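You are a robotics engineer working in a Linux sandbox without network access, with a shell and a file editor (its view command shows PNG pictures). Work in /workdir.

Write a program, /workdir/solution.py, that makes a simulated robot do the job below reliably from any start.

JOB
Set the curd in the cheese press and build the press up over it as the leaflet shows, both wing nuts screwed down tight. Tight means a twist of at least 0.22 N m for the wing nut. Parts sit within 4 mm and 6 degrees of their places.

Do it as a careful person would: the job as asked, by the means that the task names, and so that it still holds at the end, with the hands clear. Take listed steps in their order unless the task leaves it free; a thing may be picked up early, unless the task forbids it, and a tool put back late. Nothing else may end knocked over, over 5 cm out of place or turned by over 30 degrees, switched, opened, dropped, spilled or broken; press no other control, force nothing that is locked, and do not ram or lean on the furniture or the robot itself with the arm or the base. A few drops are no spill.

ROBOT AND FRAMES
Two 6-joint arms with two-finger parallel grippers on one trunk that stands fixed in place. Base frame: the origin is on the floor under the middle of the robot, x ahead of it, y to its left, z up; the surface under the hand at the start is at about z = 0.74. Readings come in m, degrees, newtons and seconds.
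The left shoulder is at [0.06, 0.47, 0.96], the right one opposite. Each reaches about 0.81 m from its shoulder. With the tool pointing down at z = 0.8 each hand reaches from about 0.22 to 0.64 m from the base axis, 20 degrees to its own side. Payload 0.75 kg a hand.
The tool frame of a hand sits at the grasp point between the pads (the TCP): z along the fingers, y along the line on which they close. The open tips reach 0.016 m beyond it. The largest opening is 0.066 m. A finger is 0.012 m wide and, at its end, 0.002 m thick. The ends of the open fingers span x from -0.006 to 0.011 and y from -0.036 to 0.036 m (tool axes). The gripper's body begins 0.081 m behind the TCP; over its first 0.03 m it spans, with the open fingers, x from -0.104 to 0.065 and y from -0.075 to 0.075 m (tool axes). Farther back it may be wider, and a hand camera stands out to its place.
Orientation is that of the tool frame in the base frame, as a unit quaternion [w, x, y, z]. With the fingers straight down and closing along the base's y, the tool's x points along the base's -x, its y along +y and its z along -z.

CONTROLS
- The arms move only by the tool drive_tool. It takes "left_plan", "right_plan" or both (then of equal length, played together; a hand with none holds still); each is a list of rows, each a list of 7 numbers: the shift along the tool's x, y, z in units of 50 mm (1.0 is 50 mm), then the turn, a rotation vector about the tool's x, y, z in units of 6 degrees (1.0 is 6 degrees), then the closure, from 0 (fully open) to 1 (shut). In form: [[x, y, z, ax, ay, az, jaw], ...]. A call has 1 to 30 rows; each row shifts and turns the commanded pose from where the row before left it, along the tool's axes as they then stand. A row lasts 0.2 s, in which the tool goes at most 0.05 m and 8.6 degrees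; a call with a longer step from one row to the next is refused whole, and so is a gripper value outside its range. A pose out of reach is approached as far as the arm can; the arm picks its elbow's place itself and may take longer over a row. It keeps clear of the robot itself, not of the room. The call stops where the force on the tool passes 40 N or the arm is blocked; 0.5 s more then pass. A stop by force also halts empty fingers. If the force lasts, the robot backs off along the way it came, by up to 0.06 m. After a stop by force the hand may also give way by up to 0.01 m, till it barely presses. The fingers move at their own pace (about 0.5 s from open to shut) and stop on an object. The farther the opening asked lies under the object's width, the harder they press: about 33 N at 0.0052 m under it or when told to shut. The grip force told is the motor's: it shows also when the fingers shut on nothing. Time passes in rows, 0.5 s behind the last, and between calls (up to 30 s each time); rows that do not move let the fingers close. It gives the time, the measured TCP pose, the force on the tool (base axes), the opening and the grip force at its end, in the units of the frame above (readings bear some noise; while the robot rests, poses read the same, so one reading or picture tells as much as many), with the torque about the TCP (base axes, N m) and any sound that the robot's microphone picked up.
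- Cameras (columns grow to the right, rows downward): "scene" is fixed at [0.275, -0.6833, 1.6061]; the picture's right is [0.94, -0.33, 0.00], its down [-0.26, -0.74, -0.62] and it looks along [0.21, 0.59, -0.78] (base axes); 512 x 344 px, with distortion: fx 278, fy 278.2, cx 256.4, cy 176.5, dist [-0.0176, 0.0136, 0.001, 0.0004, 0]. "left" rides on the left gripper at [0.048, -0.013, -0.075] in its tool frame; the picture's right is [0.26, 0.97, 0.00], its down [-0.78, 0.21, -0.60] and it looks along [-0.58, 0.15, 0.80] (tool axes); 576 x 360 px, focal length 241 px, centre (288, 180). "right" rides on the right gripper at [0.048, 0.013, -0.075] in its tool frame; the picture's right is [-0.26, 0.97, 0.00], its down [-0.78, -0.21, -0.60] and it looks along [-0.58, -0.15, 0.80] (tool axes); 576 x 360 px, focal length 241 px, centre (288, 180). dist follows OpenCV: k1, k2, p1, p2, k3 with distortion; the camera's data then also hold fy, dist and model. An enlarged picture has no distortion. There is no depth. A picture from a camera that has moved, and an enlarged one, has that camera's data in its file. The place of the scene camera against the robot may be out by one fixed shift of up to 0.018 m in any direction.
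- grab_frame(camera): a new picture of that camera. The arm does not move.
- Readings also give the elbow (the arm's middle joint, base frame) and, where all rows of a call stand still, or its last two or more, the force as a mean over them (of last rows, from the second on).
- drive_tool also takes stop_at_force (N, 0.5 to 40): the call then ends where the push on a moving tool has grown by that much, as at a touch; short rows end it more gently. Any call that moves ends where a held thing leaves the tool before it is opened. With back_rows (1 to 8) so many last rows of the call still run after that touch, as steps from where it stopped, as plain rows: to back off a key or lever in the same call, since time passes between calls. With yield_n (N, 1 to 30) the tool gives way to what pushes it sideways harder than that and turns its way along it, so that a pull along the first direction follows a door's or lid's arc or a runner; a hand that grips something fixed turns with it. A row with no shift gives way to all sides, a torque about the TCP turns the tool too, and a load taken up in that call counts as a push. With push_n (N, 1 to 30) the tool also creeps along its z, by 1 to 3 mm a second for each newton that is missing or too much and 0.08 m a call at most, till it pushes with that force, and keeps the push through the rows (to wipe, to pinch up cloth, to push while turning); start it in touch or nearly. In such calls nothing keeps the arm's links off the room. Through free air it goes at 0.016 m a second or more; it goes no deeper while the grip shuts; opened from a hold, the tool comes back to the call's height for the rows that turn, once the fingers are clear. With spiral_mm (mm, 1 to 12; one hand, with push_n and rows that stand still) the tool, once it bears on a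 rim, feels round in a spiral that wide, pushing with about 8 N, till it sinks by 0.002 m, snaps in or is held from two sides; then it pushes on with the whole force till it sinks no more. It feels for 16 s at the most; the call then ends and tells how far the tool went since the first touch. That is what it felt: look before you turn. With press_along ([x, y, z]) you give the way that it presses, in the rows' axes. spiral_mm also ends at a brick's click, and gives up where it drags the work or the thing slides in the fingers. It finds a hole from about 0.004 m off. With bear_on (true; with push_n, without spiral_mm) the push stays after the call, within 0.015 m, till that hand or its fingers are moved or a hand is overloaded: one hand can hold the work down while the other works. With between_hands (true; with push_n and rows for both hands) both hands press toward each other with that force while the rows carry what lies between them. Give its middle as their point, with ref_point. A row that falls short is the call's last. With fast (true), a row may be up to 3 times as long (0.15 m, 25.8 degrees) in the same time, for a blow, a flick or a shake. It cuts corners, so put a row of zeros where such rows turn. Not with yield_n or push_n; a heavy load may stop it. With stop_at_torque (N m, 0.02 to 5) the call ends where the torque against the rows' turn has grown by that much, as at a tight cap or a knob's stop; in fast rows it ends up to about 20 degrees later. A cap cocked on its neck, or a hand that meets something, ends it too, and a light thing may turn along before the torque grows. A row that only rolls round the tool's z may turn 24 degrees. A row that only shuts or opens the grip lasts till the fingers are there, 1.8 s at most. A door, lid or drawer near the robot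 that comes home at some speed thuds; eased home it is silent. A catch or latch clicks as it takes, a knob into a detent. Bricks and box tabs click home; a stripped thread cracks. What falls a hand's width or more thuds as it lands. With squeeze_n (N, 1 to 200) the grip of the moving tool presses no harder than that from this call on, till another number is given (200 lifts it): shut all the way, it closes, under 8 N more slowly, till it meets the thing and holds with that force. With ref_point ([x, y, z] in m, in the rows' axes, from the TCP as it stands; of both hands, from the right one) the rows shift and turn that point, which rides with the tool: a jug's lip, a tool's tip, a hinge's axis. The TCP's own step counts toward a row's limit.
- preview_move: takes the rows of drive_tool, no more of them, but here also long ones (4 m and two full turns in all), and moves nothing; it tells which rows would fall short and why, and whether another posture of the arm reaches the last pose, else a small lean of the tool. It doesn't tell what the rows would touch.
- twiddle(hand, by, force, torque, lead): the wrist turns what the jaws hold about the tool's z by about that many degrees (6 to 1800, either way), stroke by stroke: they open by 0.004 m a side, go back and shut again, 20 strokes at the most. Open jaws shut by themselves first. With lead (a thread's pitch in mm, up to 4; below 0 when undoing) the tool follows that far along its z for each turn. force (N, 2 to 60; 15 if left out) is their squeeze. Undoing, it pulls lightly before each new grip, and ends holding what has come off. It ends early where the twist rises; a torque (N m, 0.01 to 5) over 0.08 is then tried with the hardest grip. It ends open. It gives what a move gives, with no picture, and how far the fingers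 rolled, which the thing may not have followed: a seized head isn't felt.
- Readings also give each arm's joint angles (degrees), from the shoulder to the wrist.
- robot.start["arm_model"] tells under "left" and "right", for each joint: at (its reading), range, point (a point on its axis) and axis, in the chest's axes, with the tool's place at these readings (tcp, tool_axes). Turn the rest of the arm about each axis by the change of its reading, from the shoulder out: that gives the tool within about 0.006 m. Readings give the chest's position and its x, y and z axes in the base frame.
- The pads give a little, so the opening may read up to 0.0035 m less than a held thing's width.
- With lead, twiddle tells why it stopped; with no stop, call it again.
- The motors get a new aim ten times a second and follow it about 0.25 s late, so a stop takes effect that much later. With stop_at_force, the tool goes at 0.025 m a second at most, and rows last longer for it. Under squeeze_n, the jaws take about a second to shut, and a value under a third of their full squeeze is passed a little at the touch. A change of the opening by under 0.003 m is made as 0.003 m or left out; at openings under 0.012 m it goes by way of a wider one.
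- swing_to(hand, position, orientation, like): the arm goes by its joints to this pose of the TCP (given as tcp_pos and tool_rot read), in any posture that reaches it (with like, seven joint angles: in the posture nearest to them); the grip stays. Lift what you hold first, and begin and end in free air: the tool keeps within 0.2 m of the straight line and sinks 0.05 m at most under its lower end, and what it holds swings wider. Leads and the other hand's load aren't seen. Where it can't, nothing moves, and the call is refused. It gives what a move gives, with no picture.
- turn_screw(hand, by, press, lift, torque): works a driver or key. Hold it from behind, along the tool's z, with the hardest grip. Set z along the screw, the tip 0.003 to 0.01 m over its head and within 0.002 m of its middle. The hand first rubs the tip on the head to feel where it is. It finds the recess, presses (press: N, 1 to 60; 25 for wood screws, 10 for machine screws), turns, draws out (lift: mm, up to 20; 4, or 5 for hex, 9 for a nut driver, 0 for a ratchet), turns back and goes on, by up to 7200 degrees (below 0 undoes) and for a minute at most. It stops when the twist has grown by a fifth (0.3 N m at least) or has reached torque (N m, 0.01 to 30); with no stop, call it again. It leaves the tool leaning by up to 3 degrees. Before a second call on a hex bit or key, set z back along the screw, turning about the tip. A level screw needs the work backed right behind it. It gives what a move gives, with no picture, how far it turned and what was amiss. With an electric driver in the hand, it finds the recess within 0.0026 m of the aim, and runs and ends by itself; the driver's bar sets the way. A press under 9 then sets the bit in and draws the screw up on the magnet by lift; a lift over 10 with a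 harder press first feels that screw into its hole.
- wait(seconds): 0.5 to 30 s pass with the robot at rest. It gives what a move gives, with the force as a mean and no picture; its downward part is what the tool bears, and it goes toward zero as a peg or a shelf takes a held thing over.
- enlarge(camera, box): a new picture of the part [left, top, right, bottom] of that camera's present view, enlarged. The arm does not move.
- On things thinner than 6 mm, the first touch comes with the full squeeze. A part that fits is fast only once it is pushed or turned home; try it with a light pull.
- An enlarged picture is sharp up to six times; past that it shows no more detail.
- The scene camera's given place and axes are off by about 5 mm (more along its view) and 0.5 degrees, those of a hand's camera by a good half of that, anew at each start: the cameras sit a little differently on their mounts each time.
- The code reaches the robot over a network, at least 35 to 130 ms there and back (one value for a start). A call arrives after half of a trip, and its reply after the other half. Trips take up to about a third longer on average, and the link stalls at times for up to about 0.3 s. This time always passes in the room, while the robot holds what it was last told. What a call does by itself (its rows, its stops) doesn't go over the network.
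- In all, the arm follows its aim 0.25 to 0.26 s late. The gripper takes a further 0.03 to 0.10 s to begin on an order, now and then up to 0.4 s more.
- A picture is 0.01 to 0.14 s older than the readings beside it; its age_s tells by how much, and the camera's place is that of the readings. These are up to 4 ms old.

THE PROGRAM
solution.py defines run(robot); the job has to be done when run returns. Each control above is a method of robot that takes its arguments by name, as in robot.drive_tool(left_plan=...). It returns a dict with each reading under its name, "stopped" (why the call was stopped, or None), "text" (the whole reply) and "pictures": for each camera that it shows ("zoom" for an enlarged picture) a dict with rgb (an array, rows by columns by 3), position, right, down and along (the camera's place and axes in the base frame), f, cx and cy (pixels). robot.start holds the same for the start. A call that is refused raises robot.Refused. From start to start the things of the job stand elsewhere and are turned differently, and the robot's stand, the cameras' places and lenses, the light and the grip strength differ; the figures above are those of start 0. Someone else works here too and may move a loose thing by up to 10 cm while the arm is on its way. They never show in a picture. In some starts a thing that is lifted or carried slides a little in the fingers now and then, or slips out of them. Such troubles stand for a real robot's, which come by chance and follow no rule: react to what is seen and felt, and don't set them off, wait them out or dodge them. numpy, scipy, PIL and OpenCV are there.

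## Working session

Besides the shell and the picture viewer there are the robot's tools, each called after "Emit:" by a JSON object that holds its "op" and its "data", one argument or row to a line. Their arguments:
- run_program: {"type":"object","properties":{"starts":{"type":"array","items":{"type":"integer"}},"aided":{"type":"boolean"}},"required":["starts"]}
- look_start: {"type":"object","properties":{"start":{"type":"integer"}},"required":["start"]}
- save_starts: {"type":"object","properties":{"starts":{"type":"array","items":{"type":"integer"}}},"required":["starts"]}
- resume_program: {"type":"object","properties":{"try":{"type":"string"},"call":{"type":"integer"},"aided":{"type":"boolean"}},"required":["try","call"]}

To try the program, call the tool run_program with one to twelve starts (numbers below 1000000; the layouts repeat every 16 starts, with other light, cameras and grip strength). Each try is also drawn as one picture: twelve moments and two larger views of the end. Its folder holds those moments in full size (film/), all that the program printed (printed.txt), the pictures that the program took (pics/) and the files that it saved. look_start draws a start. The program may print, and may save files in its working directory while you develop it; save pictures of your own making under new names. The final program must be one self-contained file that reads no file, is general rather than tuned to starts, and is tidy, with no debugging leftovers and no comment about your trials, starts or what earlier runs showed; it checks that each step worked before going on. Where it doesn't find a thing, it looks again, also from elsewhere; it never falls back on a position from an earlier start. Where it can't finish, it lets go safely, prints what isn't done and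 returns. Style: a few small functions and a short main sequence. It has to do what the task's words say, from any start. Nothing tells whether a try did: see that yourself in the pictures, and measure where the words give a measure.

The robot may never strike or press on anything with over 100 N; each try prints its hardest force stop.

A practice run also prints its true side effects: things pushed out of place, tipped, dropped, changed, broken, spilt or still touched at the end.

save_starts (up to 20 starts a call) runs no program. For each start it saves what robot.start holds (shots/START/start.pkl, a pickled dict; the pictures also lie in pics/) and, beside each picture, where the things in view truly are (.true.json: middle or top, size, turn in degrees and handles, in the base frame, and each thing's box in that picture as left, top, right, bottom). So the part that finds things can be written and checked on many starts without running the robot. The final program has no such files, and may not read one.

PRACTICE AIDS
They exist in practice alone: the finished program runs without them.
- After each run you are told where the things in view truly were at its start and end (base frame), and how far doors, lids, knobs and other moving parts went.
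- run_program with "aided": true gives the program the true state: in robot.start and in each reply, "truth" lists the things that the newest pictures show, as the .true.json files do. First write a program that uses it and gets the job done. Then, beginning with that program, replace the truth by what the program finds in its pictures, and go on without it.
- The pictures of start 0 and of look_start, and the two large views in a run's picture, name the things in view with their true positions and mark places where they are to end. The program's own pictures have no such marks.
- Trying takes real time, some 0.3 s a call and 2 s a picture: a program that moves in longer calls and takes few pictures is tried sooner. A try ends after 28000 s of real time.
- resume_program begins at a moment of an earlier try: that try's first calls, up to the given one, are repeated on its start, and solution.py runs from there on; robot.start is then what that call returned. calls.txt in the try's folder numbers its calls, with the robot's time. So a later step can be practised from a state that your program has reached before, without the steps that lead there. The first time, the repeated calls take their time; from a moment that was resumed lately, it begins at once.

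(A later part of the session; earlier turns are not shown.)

View /workdir/pics/m.png

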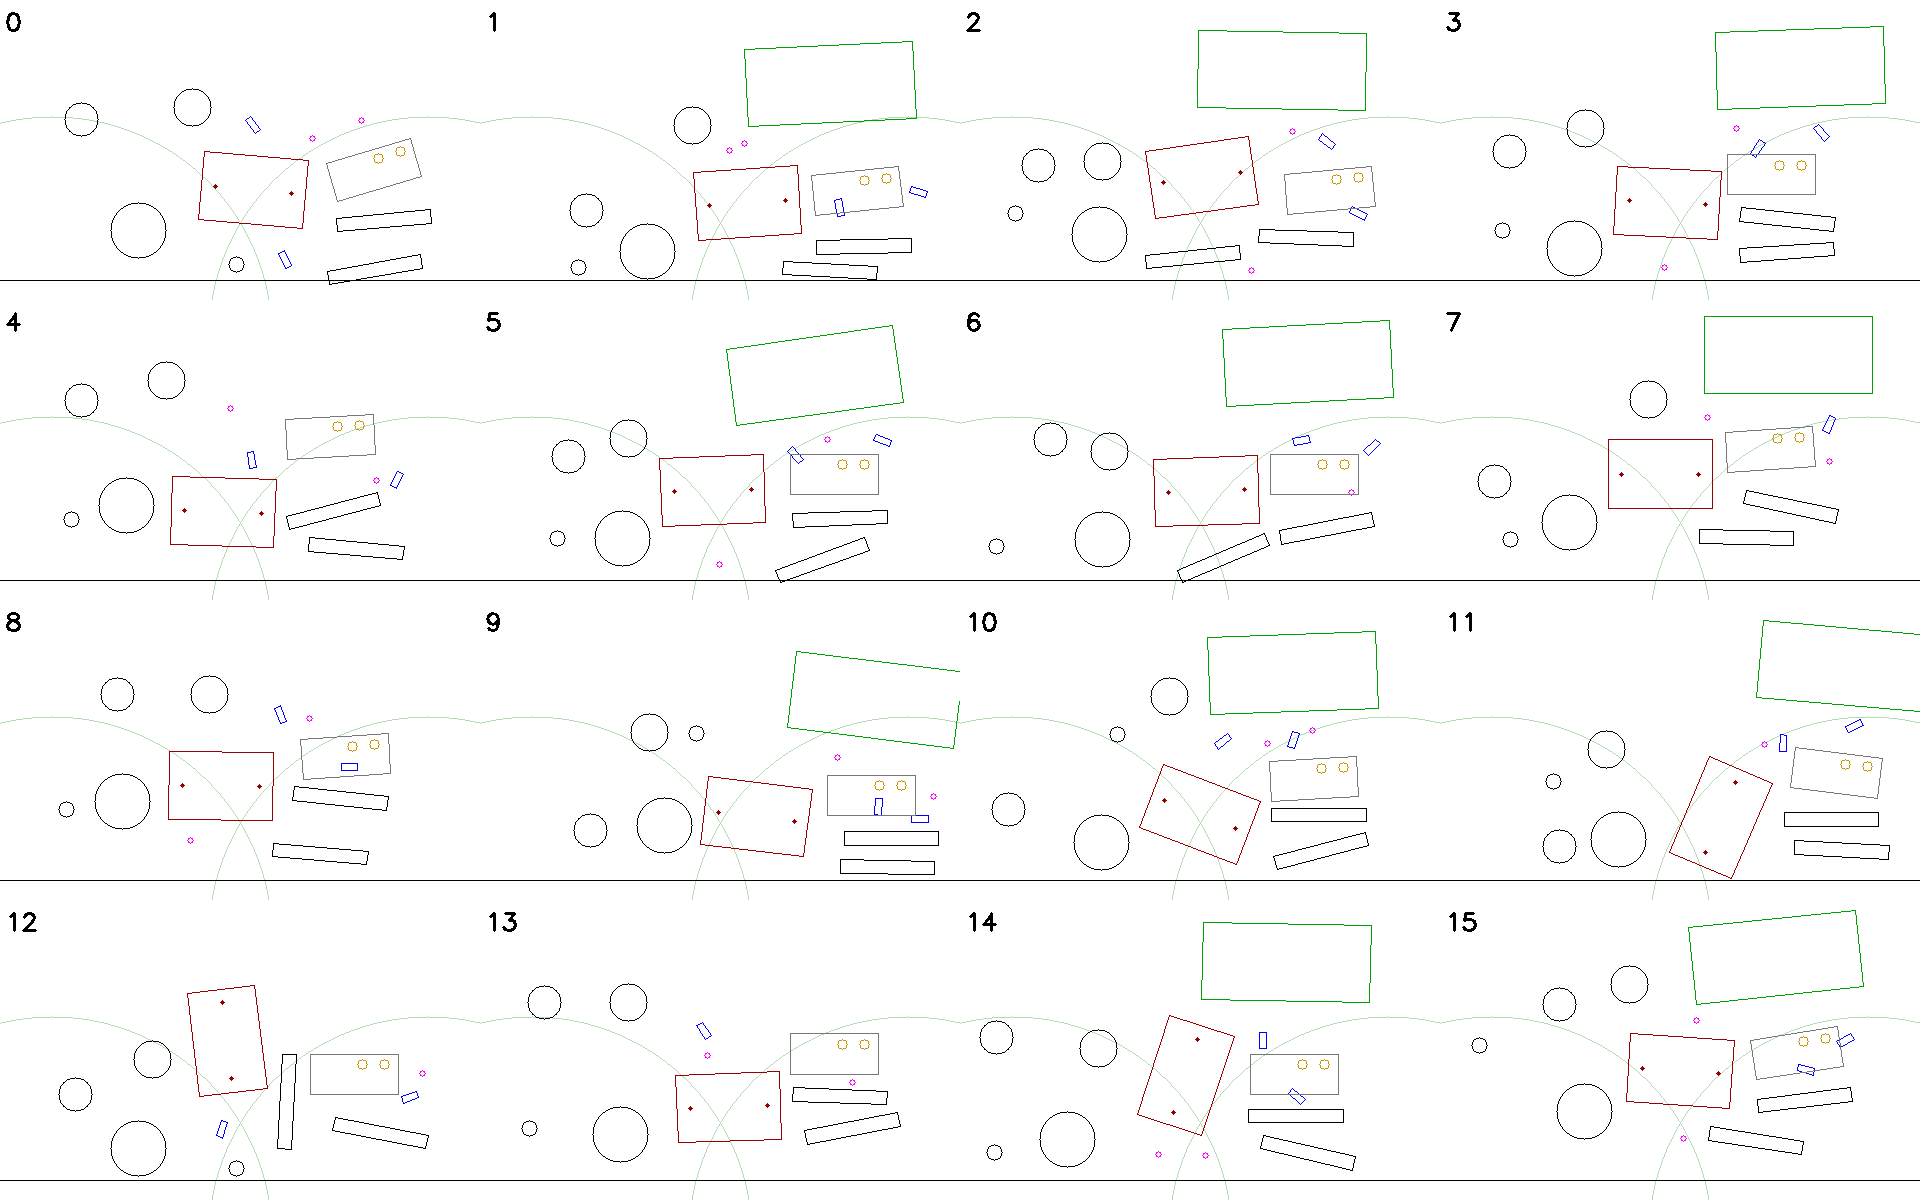

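```bash
cd /workdir && wc -l src/*.py tools/*.py
```

```text
   178 src/a_geom.py
   165 src/b_view.py
   119 src/c_parts.py
    79 src/c_scan.py
    38 src/d_kin.py
   127 src/e_arm.py
    50 src/f_cal.py
   177 src/g_plan.py
   181 src/h_move.py
   160 src/h_survey.py
   153 src/i_fit.py
    75 src/j_nuts.py
    77 src/z_main.py
    13 tools/aid.py
     6 tools/build.py
   123 tools/dbg.py
    52 tools/dev.py
    15 tools/e1.py
    14 tools/e2.py
    22 tools/e3.py
    29 tools/e4.py
    10 tools/e5.py
     7 tools/ed.py
    21 tools/fake.py
    26 tools/g1.py
    13 tools/g10.py
    15 tools/g11.py
    20 tools/g12.py
    25 tools/g2.py
    22 tools/g3.py
    41 tools/g4.py
    27 tools/g5.py
    39 tools/g6.py
     8 tools/g7.py
    37 tools/g8.py
    27 tools/g9.py
    30 tools/gfit.py
    10 tools/h1.py
    20 tools/h2.py
    20 tools/h3.py
    19 tools/h4.py
    18 tools/h5.py
    26 tools/h6.py
    13 tools/h7.py
    13 tools/h8.py
    22 tools/lay.py
    65 tools/lib0.py
    15 tools/mont.py
     8 tools/s1.py
    21 tools/s2.py
    13 tools/s3.py
    16 tools/s4.py
    12 tools/s5.py
    15 tools/s6.py
    10 tools/s7.py
    16 tools/s8.py
    14 tools/sv.py
    11 tools/t1.py
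    16 tools/t10.py
     6 tools/t11.py
    13 tools/t12.py
     2 tools/t13.py
    10 tools/t14.py
    14 tools/t15.py
    10 tools/t2.py
    29 tools/t3.py
    15 tools/t4.py
    20 tools/t5.py
    20 tools/t6.py
    28 tools/t7.py
    18 tools/t8.py
    37 tools/t9.py
    30 tools/x1.py
    10 tools/x10.py
    51 tools/x2.py
    52 tools/x3.py
    24 tools/x4.py
    15 tools/x5.py
    14 tools/x6.py
    67 tools/x7.py
    26 tools/x8.py
    16 tools/x9.py
  3141 total
```

```bash
cd /workdir && cat src/a_geom.py src/b_view.py
```

```text
import collections
import copy
import functools
import itertools
import math

import cv2
import numpy as np
from scipy import ndimage, optimize, spatial
from scipy.sparse import csgraph
from scipy.spatial.transform import Rotation

MM = 0.001
TABLE = 0.74
X, Y, Z = np.eye(3)
CHANCE = np.random.default_rng(0)


class Trouble(Exception):
    """A step did not work."""


# ---------------------------------------------------------------- poses (4 x 4 matrices)

def shift(x=0.0, y=0.0, z=0.0):
    pose = np.eye(4)
    pose[:3, 3] = x, y, z
    return pose


def turn(axis, degrees):
    pose = np.eye(4)
    pose[:3, :3] = cv2.Rodrigues(np.asarray(axis, float) * math.radians(degrees))[0]
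    return pose


def place_of(pose):
    return pose[:3, 3]


def apply(pose, points):
    return np.asarray(points) @ pose[:3, :3].T + pose[:3, 3]


def inverse(pose):
    result = np.eye(4)
    result[:3, :3] = pose[:3, :3].T
    result[:3, 3] = -pose[:3, :3].T @ pose[:3, 3]
    return result


def nudged(pose, step):
    """The pose shifted by step[:3] (m) and turned about its own origin by step[3:] (degrees), in base axes."""
    result = turn(step[3:], 1) @ pose
    result[:3, 3] = pose[:3, 3] + step[:3]
    return result


def step_between(start, end):
    """The step that nudges start to end."""
    spin = Rotation.from_matrix(end[:3, :3] @ start[:3, :3].T).as_rotvec(degrees=True)
    return np.concatenate([end[:3, 3] - start[:3, 3], spin])


def heading(pose):
    return math.degrees(math.atan2(pose[1, 0], pose[0, 0]))


def tilt(pose):
    """The angle between the pose's z axis and the upright."""
    return math.degrees(math.acos(np.clip(pose[2, 2], -1, 1)))


def best(scored, count=1):
    """The first few of the tuples, ordered by the score that each begins with."""
    return sorted(scored, key=lambda entry: -entry[0])[:count]


def length(vector):
    return np.linalg.norm(vector, axis=-1)


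def unit(vector):
    return vector / (length(vector)[..., None] + 1e-12)


# ---------------------------------------------------------------- solids, given in mm

class Tube:
    """An upright cylinder, with a bore or without."""

    def __init__(self, radius, bottom, top, bore=0.0, at=(0, 0), rims=(0, 1)):
        self.radius, self.bore, self.heights = radius * MM, bore * MM, np.array([bottom, top]) * MM
        self.at, self.rims = np.array([*at, 0]) * MM, rims
        self.corners = self.at + np.c_[[[-self.radius] * 2, [self.radius] * 2], self.heights]

    def edges(self, eye, spacing):
        """Points on the rims and on the outline seen from the eye, and the edge's direction at each."""
        for radius in filter(None, (self.radius, self.bore)):
            angles = np.linspace(0, 2 * np.pi, int(np.clip(6.3 * radius / spacing, 16, 96)), endpoint=False)
            outward = np.c_[np.cos(angles), np.sin(angles), 0 * angles]
            for rim in self.rims:
                yield self.at + radius * outward + self.heights[rim] * Z, outward[:, [1, 0, 2]] * [-1, 1, 0]
        x, y, _ = eye - self.at
        if math.hypot(x, y) > 1.05 * self.radius:
            for side in (-1, 1):
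                angle = math.atan2(y, x) + side * math.acos(self.radius / math.hypot(x, y))
                foot = self.at + self.radius * np.array([math.cos(angle), math.sin(angle), 0])
                yield segment(foot + self.heights[0] * Z, foot + self.heights[1] * Z, spacing)

    def hides(self, points, eye, margin):
        """Which points' lines of sight pass through the tube, grown by the margin."""
        start, ray = points - self.at, eye - points + 1e-9
        cuts = (self.heights + [-margin, margin] - start[:, 2:]) / ray[:, 2:]
        enter, leave = np.maximum(cuts.min(1), 0), np.minimum(cuts.max(1), 1)
        a, b, c = (ray[:, :2] ** 2).sum(1), (start * ray)[:, :2].sum(1), (start[:, :2] ** 2).sum(1)
        nearest, *ends = (a * t * t + 2 * b * t + c for t in (np.clip(-b / a, enter, leave), enter, leave))
        in_wall = np.maximum(*ends) > (self.bore - margin) ** 2 if self.bore else True
        return (enter < leave) & (nearest < (self.radius + margin) ** 2) & in_wall

    def distance(self, points):
        out = length(points[..., :2] - self.at[:2])
        across = np.maximum(out - self.radius, self.bore - out if self.bore else -1)
        along = np.maximum(self.heights[0] - points[..., 2], points[..., 2] - self.heights[1])
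        return np.where((across > 0) & (along > 0), np.hypot(across, along), np.maximum(across, along))


class Block:
    """A convex solid between two polygons of as many corners."""

    def __init__(self, first, second):
        first, second = np.array(first) * MM, np.array(second) * MM
        self.corners = np.r_[first, second]
        self.lines = [*zip(first, np.roll(first, 1, 0)), *zip(second, np.roll(second, 1, 0)), *zip(first, second)]
        self.faces = np.unique(spatial.ConvexHull(self.corners).equations.round(6), axis=0)

    def edges(self, eye, spacing):
        return (segment(a, b, spacing) for a, b in self.lines)

    def hides(self, points, eye, margin):
        outside = points @ self.faces[:, :3].T + self.faces[:, 3] - margin
        rate = (eye - points) @ self.faces[:, :3].T + 1e-12
        enter, leave = np.where(rate < 0, -outside / rate, 0).max(1), np.where(rate > 0, -outside / rate, 1).min(1)
        return np.maximum(enter, 0) < np.minimum(leave, 1)

    def distance(self, points):
        return (points @ self.faces[:, :3].T + self.faces[:, 3]).max(-1)


def box(xs, ys, zs):
    ring = [(xs[0], ys[0]), (xs[1], ys[0]), (xs[1], ys[1]), (xs[0], ys[1])]
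    return Block(*([(x, y, z) for x, y in ring] for z in zs))


def bounds(solids):
    corners = np.concatenate([solid.corners for solid in solids])
    return corners.min(0), corners.max(0)


def segment(a, b, spacing):
    count = min(int(length(b - a) / spacing + 0.5), 24)
    return a + (b - a) * (np.arange(count)[:, None] + 0.5) / max(count, 1), np.tile(unit(b - a), (count, 1))


def hidden(solids, pose, points, eye, margin):
    points, eye = apply(inverse(pose), points), apply(inverse(pose), eye)
    return np.any([solid.hides(points, eye, margin) for solid in solids], axis=0)


def screened(things, points, eyes, margin):
    """Which points are hidden by the things, from one eye or from one for each point."""
    covered, rays = np.zeros(len(points), bool), unit(points - eyes)
    for thing in things:
        low, high = bounds(thing.solids)
        near = length(np.cross(apply(thing.pose, (low + high) / 2) - points, rays)) < length(high - low) / 2 + margin
        if near.any():
            covered[near] |= hidden(thing.solids, thing.pose, points[near], np.broadcast_to(eyes, points.shape)[near], margin)
    return covered


# ---------------------------------------------------------------- fitting solids to pictures

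SURPRISE = 0.004  # what a fit has to gain in its match for each squared spread that it strays from the guess


class View:
    """A picture, the pose of its camera, and the things that may stand in front of what is looked for."""

    def __init__(self, picture, camera, screens=()):
        self.camera, self.screens = camera, list(screens)
        self.focal, self.centre = picture["f"], np.array([picture["cx"], picture["cy"]]) - 0.5
        self.colours = cv2.GaussianBlur(picture["rgb"].astype(np.float32), (0, 0), 0.7)
        self.size = np.array(self.colours.shape[1::-1])
        gx, gy = (cv2.Sobel(self.colours, -1, *order, scale=1 / 8) for order in ((1, 0), (0, 1)))
        xx, xy, yy = ((a * b).sum(2) for a, b in ((gx, gx), (gx, gy), (gy, gy)))
        faint = (1.5 + 0.03 * cv2.blur(self.colours.sum(2) / 3, (5, 5))) ** 2
        self.grain = np.dstack([xx - yy, 2 * xy]) / (xx + yy + faint)[..., None]

    @property
    def eye(self):
        return place_of(self.camera)

    def of(self, thing):
        """The same view, with this thing no longer a screen."""
        view = copy.copy(self)
        view.screens = [screen for screen in self.screens if screen is not thing]
        return view

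    def project(self, points):
        local = apply(inverse(self.camera), points)
        return self.centre + self.focal * local[..., :2] / np.maximum(local[..., 2:], 1e-3)

    def ray(self, pixels):
        flat = (np.asarray(pixels, float) - self.centre) / self.focal
        return unit(np.concatenate([flat, np.ones_like(flat[..., :1])], -1) @ self.camera[:3, :3].T)

    def shows(self, points, border=2):
        pixels = self.project(points)
        seen = ((pixels >= border) & (pixels < self.size - border)).all(-1)
        seen[seen] = ~screened(self.screens, points[seen], self.eye, 2 * MM)
        return seen

    def outline(self, solids, pose, spacing=4):
        """The solids' visible edge points, their pixels and the edges' normals in the picture."""
        eye = apply(inverse(pose), self.eye)
        edges = [edge for solid in solids for edge in solid.edges(eye, spacing * length(eye) / self.focal)]
        points, ways = (np.concatenate(part) for part in zip(*edges))
        points, ways = apply(pose, points), ways @ pose[:3, :3].T
        strides = np.minimum(length(np.diff(self.project(points), axis=0, prepend=0)), 12)
        seen = np.diff(np.cumsum(strides) // np.clip(strides.sum() / 300, spacing / 2, 10), prepend=-1) > 0
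        seen[seen] = self.shows(points[seen])
        seen[seen] = ~hidden(solids, pose, points[seen], self.eye, -0.1 * MM)
        points, ways, pixels = points[seen], ways[seen], self.project(points[seen])
        return points, pixels, unit(self.project(points + 1e-4 * ways) - pixels)[:, ::-1] * [1, -1]

    def find_edges(self, pixels, normals, reach):
        """How far along its normal the likeliest edge lies from each pixel, and how clear it is (0 to 1)."""
        steps = np.arange(-reach - 1, reach + 1.1, 0.5)
        line = pixels[:, None] + steps[:, None] * normals[:, None]
        profile = sum(sample(self.colours, line + side * normals[:, None, ::-1] * [1, -1]) for side in (-1, 0, 1)) / 3
        slope = length(profile[:, 2:] - profile[:, :-2])
        clear = slope / (slope + 2.5 + 0.04 * profile[:, 1:-1].mean(2))
        before, here, after = slope[:, :-2], slope[:, 1:-1], slope[:, 2:]
        merit = clear[:, 1:-1] ** 2 * np.exp(-(steps[2:-2] / reach) ** 2) * ((here >= before) & (here > after))
        best = np.arange(len(pixels)), merit.argmax(1)
        finer = 0.25 * (before - after)[best] / np.minimum((before - 2 * here + after)[best], -1e-6)
        return steps[2:-2][best[1]] + np.clip(finer, -0.25, 0.25), clear[:, 1:-1][best] * (merit[best] > 0)

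    def slopes(self, points, normals, pivot):
        """Pixels moved along the normals for each part of a step about the pivot."""
        local = apply(inverse(self.camera), points)
        push = np.c_[normals, -(normals * local[:, :2]).sum(1) / local[:, 2]] * self.focal / local[:, 2:]
        push = push @ self.camera[:3, :3].T
        return np.c_[push, np.radians(np.cross(points - pivot, push))]

    def agreement(self, pixels, normals, blur=0.0):
        """How well the picture's edges run as the given ones do: near 0 by chance, 1 at best."""
        grain = cv2.GaussianBlur(self.grain, (0, 0), blur) if blur else self.grain
        x, y = normals[..., 0], normals[..., 1]
        return (sample(grain, pixels) * np.stack([x * x - y * y, 2 * x * y], -1)).sum(-1)


def enlarged(robot, name, camera, focal, frame, points):
    """The named camera's view, enlarged round the points."""
    local = apply(inverse(camera), points)
    pixels = frame / 2 + focal * local[:, :2] / np.maximum(local[:, 2:], 0.02)
    low, high = np.clip([pixels.min(0), pixels.max(0)], 0, frame)
    size = frame * np.clip(((high - low) / frame).max(), 1 / 6, 0.95)
    corner = np.clip((low + high - size) / 2, 0, frame - size)
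    return View(robot.enlarge(camera=name, box=[int(v) for v in (*corner, *corner + size)])["pictures"]["zoom"], camera)


def sample(image, pixels):
    """The image's values at an array of pixels, which need not be whole."""
    flat = np.asarray(pixels, np.float32).reshape(-1, 2)
    padded = np.resize(flat, (len(flat) // 1024 + 1, 1024, 2))
    values = cv2.remap(image, padded, None, cv2.INTER_LINEAR, borderMode=cv2.BORDER_REPLICATE)
    return values.reshape(-1, *image.shape[2:])[:len(flat)].reshape(*np.shape(pixels)[:-1], *image.shape[2:])


def spread_of(across, up, lean, spin):
    """A spread of poses (its columns are independent, likely steps), from millimetres and degrees."""
    return np.diag([across * MM, across * MM, up * MM, lean, lean, spin])


def refine(solids, pose, views, spread, prior=None, reaches=(6, 4, 3, 2, 2, 1.5)):
    """The pose that lays the solids' edges on those of the views, within about the spread of the prior.
    Also gives what the views alone know about it (an inverse covariance)."""
    prior, stiffness = pose if prior is None else prior, np.linalg.inv(spread @ spread.T)
    knowledge = np.zeros((6, 6))
    for reach in reaches:
        rows = []
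        for view in views:
            points, pixels, normals = view.outline(solids, pose)
            if len(points):
                noise = math.hypot(0.4, 0.15 * MM * view.focal / length(place_of(pose) - view.eye))
                rows.append(np.c_[view.slopes(points, normals, place_of(pose)),
                                  *view.find_edges(pixels, normals, reach), np.full(len(points), 3 * noise)])
        if not rows:
            break
        slopes, (gaps, clear, noise) = np.concatenate(rows)[:, :6], np.concatenate(rows)[:, 6:].T
        step, pull = np.zeros(6), stiffness @ step_between(pose, prior)
        for _ in range(4):
            weights = clear ** 2 / (1 + ((gaps - slopes @ step) / (0.4 * reach)) ** 2) ** 2 / noise ** 2
            knowledge = slopes.T * weights @ slopes
            step = np.linalg.solve(knowledge + stiffness, slopes.T * weights @ gaps + pull)
        pose = nudged(pose, step)
    return pose, knowledge


def match(solids, pose, views):
    """How well the solids at this pose agree with the views (0 to 1)."""
    scores = np.concatenate([view.agreement(*view.outline(solids, pose)[1:]) for view in views])
    return scores.sum() / (len(scores) + 12)


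def slide(solids, pose, view, radius, count=1):
    """The poses, at the same distance and up to radius pixels off, at which the solids best suit the view."""
    _, pixels, normals = view.outline(solids, pose)
    keep = np.linspace(0, len(pixels) - 1, min(len(pixels), 250)).astype(int)
    stride = max(1.0, radius / 24)
    grid = np.arange(-radius, radius + 0.1, stride)
    offsets = np.stack(np.meshgrid(grid, grid), -1)
    scores = view.agreement(pixels[keep] + offsets[:, :, None], normals[keep], 0.7 * stride).sum(-1) / (len(keep) + 3)
    peaks = np.argwhere(scores == ndimage.maximum_filter(scores, 5))
    peaks = peaks[np.argsort(-scores[tuple(peaks.T)])[:count]]
    ray = place_of(pose) - view.eye
    middle = pixels.mean(0) if len(pixels) else view.centre
    swings = [np.degrees(np.cross(view.ray(middle), view.ray(middle + offsets[tuple(peak)]))) for peak in peaks]
    return [(scores[tuple(peak)], shift(*np.cross(np.radians(swing), ray)) @ pose) for peak, swing in zip(peaks, swings)]


def scatter(solids, pose, views, spread):
    """Poses within about the spread that suit the views, with rough scores: the ends of many short random climbs."""
    draws, outlines = np.zeros((40, 6)), [[part[::1 + len(part) // 80] for part in view.outline(solids, pose)] for view in views]
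    for reach, blur in ((1.2, 3), (0.5, 2.5), (0.3, 2), (0.15, 1.5)):
        draws = draws[:, None] + reach * CHANCE.normal(size=(len(draws), 25, 6)) * (np.arange(25) > 0)[:, None]
        scores = -SURPRISE * length(draws) ** 2
        for view, (points, pixels, normals) in zip(views, outlines):
            moves = [draws @ (view.slopes(points, way + 0 * normals, place_of(pose)) @ spread).T for way in np.eye(2)]
            scores += view.agreement(pixels + np.stack(moves, -1), normals, blur).sum(-1) / (len(points) + 3) / len(views)
        draws, scores = draws[np.arange(len(draws)), scores.argmax(1)], scores.max(1)
    return [(score, nudged(pose, spread @ draw)) for score, draw in zip(scores, draws)]
```

```bash
cd /workdir && cat src/c_parts.py src/c_scan.py
```

```text
# ---------------------------------------------------------------- the parts and the hand (mm; a part's origin is at its foot)

ROD_X, ROD_TOP, PLATE_TOP = 95.7, 233.5, 25
PLATE = [box((-130, 130), (-85, 85), (3, PLATE_TOP)),
         *(Tube(7, PLATE_TOP, PLATE_TOP + 7, at=(x, 0), rims=(1,)) for x in (-ROD_X, ROD_X)),
         *(Tube(4, PLATE_TOP, PLATE_TOP + 6.5, at=at) for at in itertools.product((-53.4, 53.4), repeat=2))]
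RODS = [[Tube(3.75, PLATE_TOP + 7, ROD_TOP - 23.5, at=(x, 0), rims=(1,)), Tube(4, ROD_TOP - 23.5, ROD_TOP - 1, at=(x, 0), rims=(1,)),
         Tube(3.2, ROD_TOP - 1, ROD_TOP, at=(x, 0), rims=(1,))] for x in (-ROD_X, ROD_X)]
BASE = PLATE + RODS[0] + RODS[1]
WING = [(7.6, 1.4), (13.1, 3.1), (20.5, 11.8), (20.4, 19.3), (14.1, 20.3), (7.6, 11)]
SHAPES = {
    "base": BASE,
    "board": [box((-110, 110), (-50, 50), (0, 8)), *(Tube(3.5, 8, 22, at=(x, 20), rims=(1,)) for x in (-80, -30)),
              *(box((x - 8, x + 8), (17, 33), (8, 16)) for x in (20, 75))],
    "leaflet": [Block(*([(x, -96, 0), (x, 96, 0), (x, 0, 265)] for x in (-210, 210)))],
    "dish": [Tube(70, 0, 24, 66.3), Tube(54, 3, 9, 51.9, rims=(1,)), Tube(52.2, 3, 6.9, 49.9, rims=(1,)), Tube(67, 0.5, 4, rims=())],
    "hoop": [Tube(49, 0, 75, 46.4), Tube(46.7, 1, 74, 45.4, rims=(1,)), Tube(45, 1, 47, rims=(1,))],
    "follower": [Tube(44.5, 0, 12), Tube(10, 12, 30), Tube(8, 30, 32, rims=(1,))],
    "block": [Tube(21.6, 0, 45, 10.3)],
    "bar": [box((-118, 118), (-17, 17), (0, 18)), *(Tube(4.8, 18, 18.05, at=(x, 0), rims=(1,)) for x in (-ROD_X, ROD_X))],
    "spring": [Tube(8.8, 2, 38, 5.5)],
    "washer": [Tube(13, 0, 3, 4.3)],
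    "nut": [Tube(8.3, 0, 11, 4.2), *(Block(*([(x, side * y, z) for y, z in WING] for x in (-1.5, 1.5))) for side in (-1, 1))]}
# Edges that help to tell a part from other things, though not to measure it.
MARKS = {"spring": [Tube(8.9, z, z + 0.01, rims=(1,)) for z in range(6, 36, 4)]}
PALM = [box((-25, 25), (-75, 75), (-100, -81)), box((-104, -30), (-23, 23), (-138, -95)), box((30, 68), (-28, 28), (-95, -65)),
        Tube(42, -200, -100)]


class Thing:
    """A part, or something that is only in the way."""

    def __init__(self, kind, pose, solids=None):
        self.kind, self.pose, self.solids = kind, pose, solids or SHAPES[kind]
        self.fitted = self.lost = False


def lost(thing, how="is not where it was"):
    thing.lost = True
    return Trouble(f"the {thing.kind} {how}")


@functools.cache
def edge_points(kind):
    return np.concatenate([points for solid in SHAPES[kind] for eye in (X, Y) for points, _ in solid.edges(eye, 3 * MM)])


@functools.cache
def outer_points(kind):
    """Points on a part's edges, about a centimetre apart."""
    return edge_points(kind)[np.unique((edge_points(kind) / (10 * MM)).round(), axis=0, return_index=True)[1]]


def points_on(thing):
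    points = outer_points(thing.kind)
    return apply(thing.pose, points[np.linspace(0, len(points) - 1, min(len(points), 30)).astype(int)])


def middle_of(thing):
    return apply(thing.pose, np.mean(bounds(thing.solids), axis=0))


def corners_of(thing, margin=0.0):
    low, high = bounds(thing.solids)
    return apply(thing.pose, list(itertools.product(*zip(low - margin, high + margin))))


def without(things, thing):
    return [other for other in things if other is not thing]


def locate(thing, guesses, views, spread, tries=5):
    """The match and the pose of a thing that lies within about the spread of one of the guesses, most likely the first."""
    solids, views, fits = thing.solids, [view.of(thing) for view in views], []
    starts = [(score, pose, index) for index, guess in enumerate(guesses) for score, pose in scatter(solids, guess, views, spread)]
    for _, pose, index in [(0, guesses[0], 0), *best(starts, tries)]:
        pose = refine(solids, pose, views, spread, guesses[index], (7, 5, 3, 2, 2))[0]
        strays = length(np.linalg.solve(spread, step_between(guesses[index], pose))) ** 2 + 5 * (index > 0)
        fits.append((match(solids, pose, views) - SURPRISE * strays, pose))
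    pose = best(fits)[0][1]
    return match(solids + MARKS.get(thing.kind, []), pose, views), pose


def fingers(opening):
    """The fingers' tapered ends, in the tool frame."""
    tip = [(-1.3, 0, 16), (8.7, 0, 16), (8.7, 1.5, 16), (-1.3, 1.5, 16)]
    root = [(-21.5, 5.4, -45), (20.5, 6.3, -45), (21.1, 27.9, -45), (-21.5, 27.9, -45)]
    return [Block(*([(x, side * (opening / MM / 2 + y), z) for x, y, z in ring] for ring in (tip, root))) for side in (-1, 1)]


def knuckles(opening):
    """The fingers' thick rear parts."""
    return [box((-25, 32), sorted(side * (opening / MM / 2 + y) for y in (6, 27)), (-70, -44)) for side in (-1, 1)]


def camera_mount(side):
    """The hand camera's pose in the tool frame as it is built, before it is measured."""
    sign = 1 if side == "left" else -1
    return shift(0.0484, -0.0129 * sign, -0.074) @ turn(Z, 90 - 14.84 * sign) @ turn(X, -36.64)


@functools.cache
def hand_balls(side):
    """Balls that fill the shut hand: middle in the tool frame, radius, and their share of the opening along y."""
    body = [(50, -13 if side == "left" else 13, -79, 20), (-6, 0, -125, 40), (0, 0, -165, 40), (-45, 0, -122, 25),
            *((x, y, z, 15) for x in (-70, -91) for y in (-10, 10) for z in (-109, -127)),
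            *((x, y, -95, 15) for x in (-13, 13) for y in range(-63, 64, 18))]
    finger = [(x, 16, z, 12.5) for x in (-14, 3, 21) for z in (-52, -69)]
    for back in (0.8, 6, 12, 20, 30, 42, 55):
        radius = 0.75 + 0.17 * back
        edges = -1.3 - 0.33 * back + 0.7 * radius, 8.7 + 0.2 * back - 0.7 * radius
        finger += [(x, 0.1 * back + radius, 16 - back, radius) for x in edges]
    return np.array([(*np.array(ball) * MM, 0) for ball in body]
                    + [(*np.array(ball) * [1, sign, 1, 1] * MM, sign / 2) for ball in finger for sign in (-1, 1)])


FRAME, FOCAL = np.array([576, 360]), 241.3


# ---------------------------------------------------------------- searching the table

class Mosaic:
    """The edges that some views show, laid on level planes over the table."""

    def __init__(self, views, area, pitch):
        self.views, self.pitch, self.layers, self.low = views, pitch, {}, np.min(area, 0)[:2]
        self.size = (np.ptp(area, axis=0)[:2] / pitch).astype(int)
        self.fields = [self.levelled(view) for view in views]

    def levelled(self, view):
        """The view's edges as they would run on a level plane, and where its screens leave the table in sight."""
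        pixels = np.stack(np.meshgrid(*map(np.arange, view.size)), -1)
        grain = view.grain @ [1, 1j]
        normals = np.stack([np.sqrt(grain).real, np.sqrt(grain).imag], -1)
        normals = np.dstack([normals, -(normals * (pixels - view.centre)).sum(-1) / view.focal]) @ view.camera[:2, :3].T
        grain = abs(grain) * (unit(normals) @ [1, 1j]) ** 2
        rays = view.ray(pixels[3::6, 3::6])
        spots = view.eye + rays * (TABLE + 0.03 - view.eye[2]) / np.minimum(rays[..., 2:], -0.1)
        seen = cv2.resize(view.shows(spots, 0).astype(np.float32), view.size)
        blur = 0.6 * self.pitch * view.focal / np.median(length(spots - view.eye))
        return cv2.GaussianBlur((np.dstack([grain.real, grain.imag, 1 + 0 * seen]) * seen[..., None]).astype(np.float32), (0, 0), blur)

    def layer(self, level):
        """The edges on the plane that lies so many pitches above the table: row after row, twice over."""
        if level not in self.layers:
            plane = np.c_[np.eye(4, 2) * self.pitch, [*self.low, TABLE + level * self.pitch, 1]]
            total = np.zeros((*self.size[::-1], 3), np.float32)
            for view, field in zip(self.views, self.fields):
                lens = np.c_[np.eye(3, 2) * view.focal, [*view.centre, 1]]
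                total += cv2.warpPerspective(field, lens @ inverse(view.camera)[:3] @ plane, self.size,
                                             flags=cv2.WARP_INVERSE_MAP + cv2.INTER_LINEAR)
            self.layers[level] = np.tile((total[..., :2] / (total[..., 2:] + 0.3)).reshape(-1, 2).T, 2).copy()
        return self.layers[level]

    def scores(self, solids, stance):
        """How well the solids' level edges, as seen from above, suit each spot of the table."""
        eye, (low, high) = apply(inverse(stance), 9 * Z), bounds(solids)
        edges = [edge for solid in solids for edge in solid.edges(eye, max(2 * MM, length(high - low) / 25))]
        points, ways = (np.concatenate(part) for part in zip(*edges))
        points, ways = apply(stance, points), ways @ stance[:3, :3].T
        weights = sum(1.0 - hidden(solids, stance, points, Z + 0.4 * side, -0.1 * MM) for side in (X, -X, Y, -Y))
        keep = (weights > 1) & (abs(ways[:, 2]) < 0.7)
        cells, grains = (points[keep] / self.pitch).round().astype(int), -weights[keep] * (unit(ways[keep, :2]) @ [1, 1j]) ** 2
        lengthwise = (grains * np.conj(grains.sum() + 1e-3)).real > 0
        return np.sqrt(math.prod(self.agreement(cells[group], grains[group]) for group in (lengthwise, ~lengthwise) if group.any()))

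    def agreement(self, cells, grains):
        total = np.zeros(self.size.prod(), np.float32)
        for (x, y, level), grain in zip(cells, grains / abs(grains).sum()):
            start = (y * self.size[0] + x) % len(total)
            for edges, share in zip(self.layer(level), (grain.real, grain.imag)):
                cv2.scaleAdd(edges[start:start + len(total)], share, total, total)
        return np.maximum(total, 0).reshape(self.size[::-1])

    def candidates(self, solids, stances, count):
        """The likeliest poses of the solids on the table, each in one of the stances."""
        top, choice = np.zeros(self.size[::-1], np.float32), np.zeros(self.size[::-1], int)
        for index, stance in enumerate(stances):
            scores = self.scores(solids, stance)
            choice[scores > top], top = index, np.maximum(scores, top)
        peaks = np.argwhere((top == ndimage.maximum_filter(top, 7)) & (top > 0))
        return best([(top[y, x], shift(*self.low + self.pitch * np.array([x, y]), TABLE) @ stances[choice[y, x]]) for y, x in peaks], count)


def lying(kind, yaw, pitch=0, roll=0):
    """A part's pose on its side, with its middle over the origin."""
    pose = turn(Z, yaw) @ turn(Y, 90 - pitch) @ turn(Z, roll) @ shift(*-np.mean(bounds(SHAPES[kind]), axis=0))
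    return shift(0, 0, -apply(pose, edge_points(kind))[:, 2].min()) @ pose


def stances(kind):
    """The ways in which a thing may rest."""
    yaws = {"base": range(0, 180, 3), "leaflet": range(0, 180, 3), "board": range(0, 360, 3), "bar": range(0, 180, 2),
            "nut": range(0, 180, 15)}.get(kind, [0])
    leans = {"block": [(0, 0)], "spring": [(0, 0), (25, 0)], "nut": [(0, -20), (0, 0), (0, 20)]}.get(kind, [])
    return [turn(Z, yaw) for yaw in yaws] + [lying(kind, yaw, *lean) for yaw in range(0, 360, 12) for lean in leans]
```

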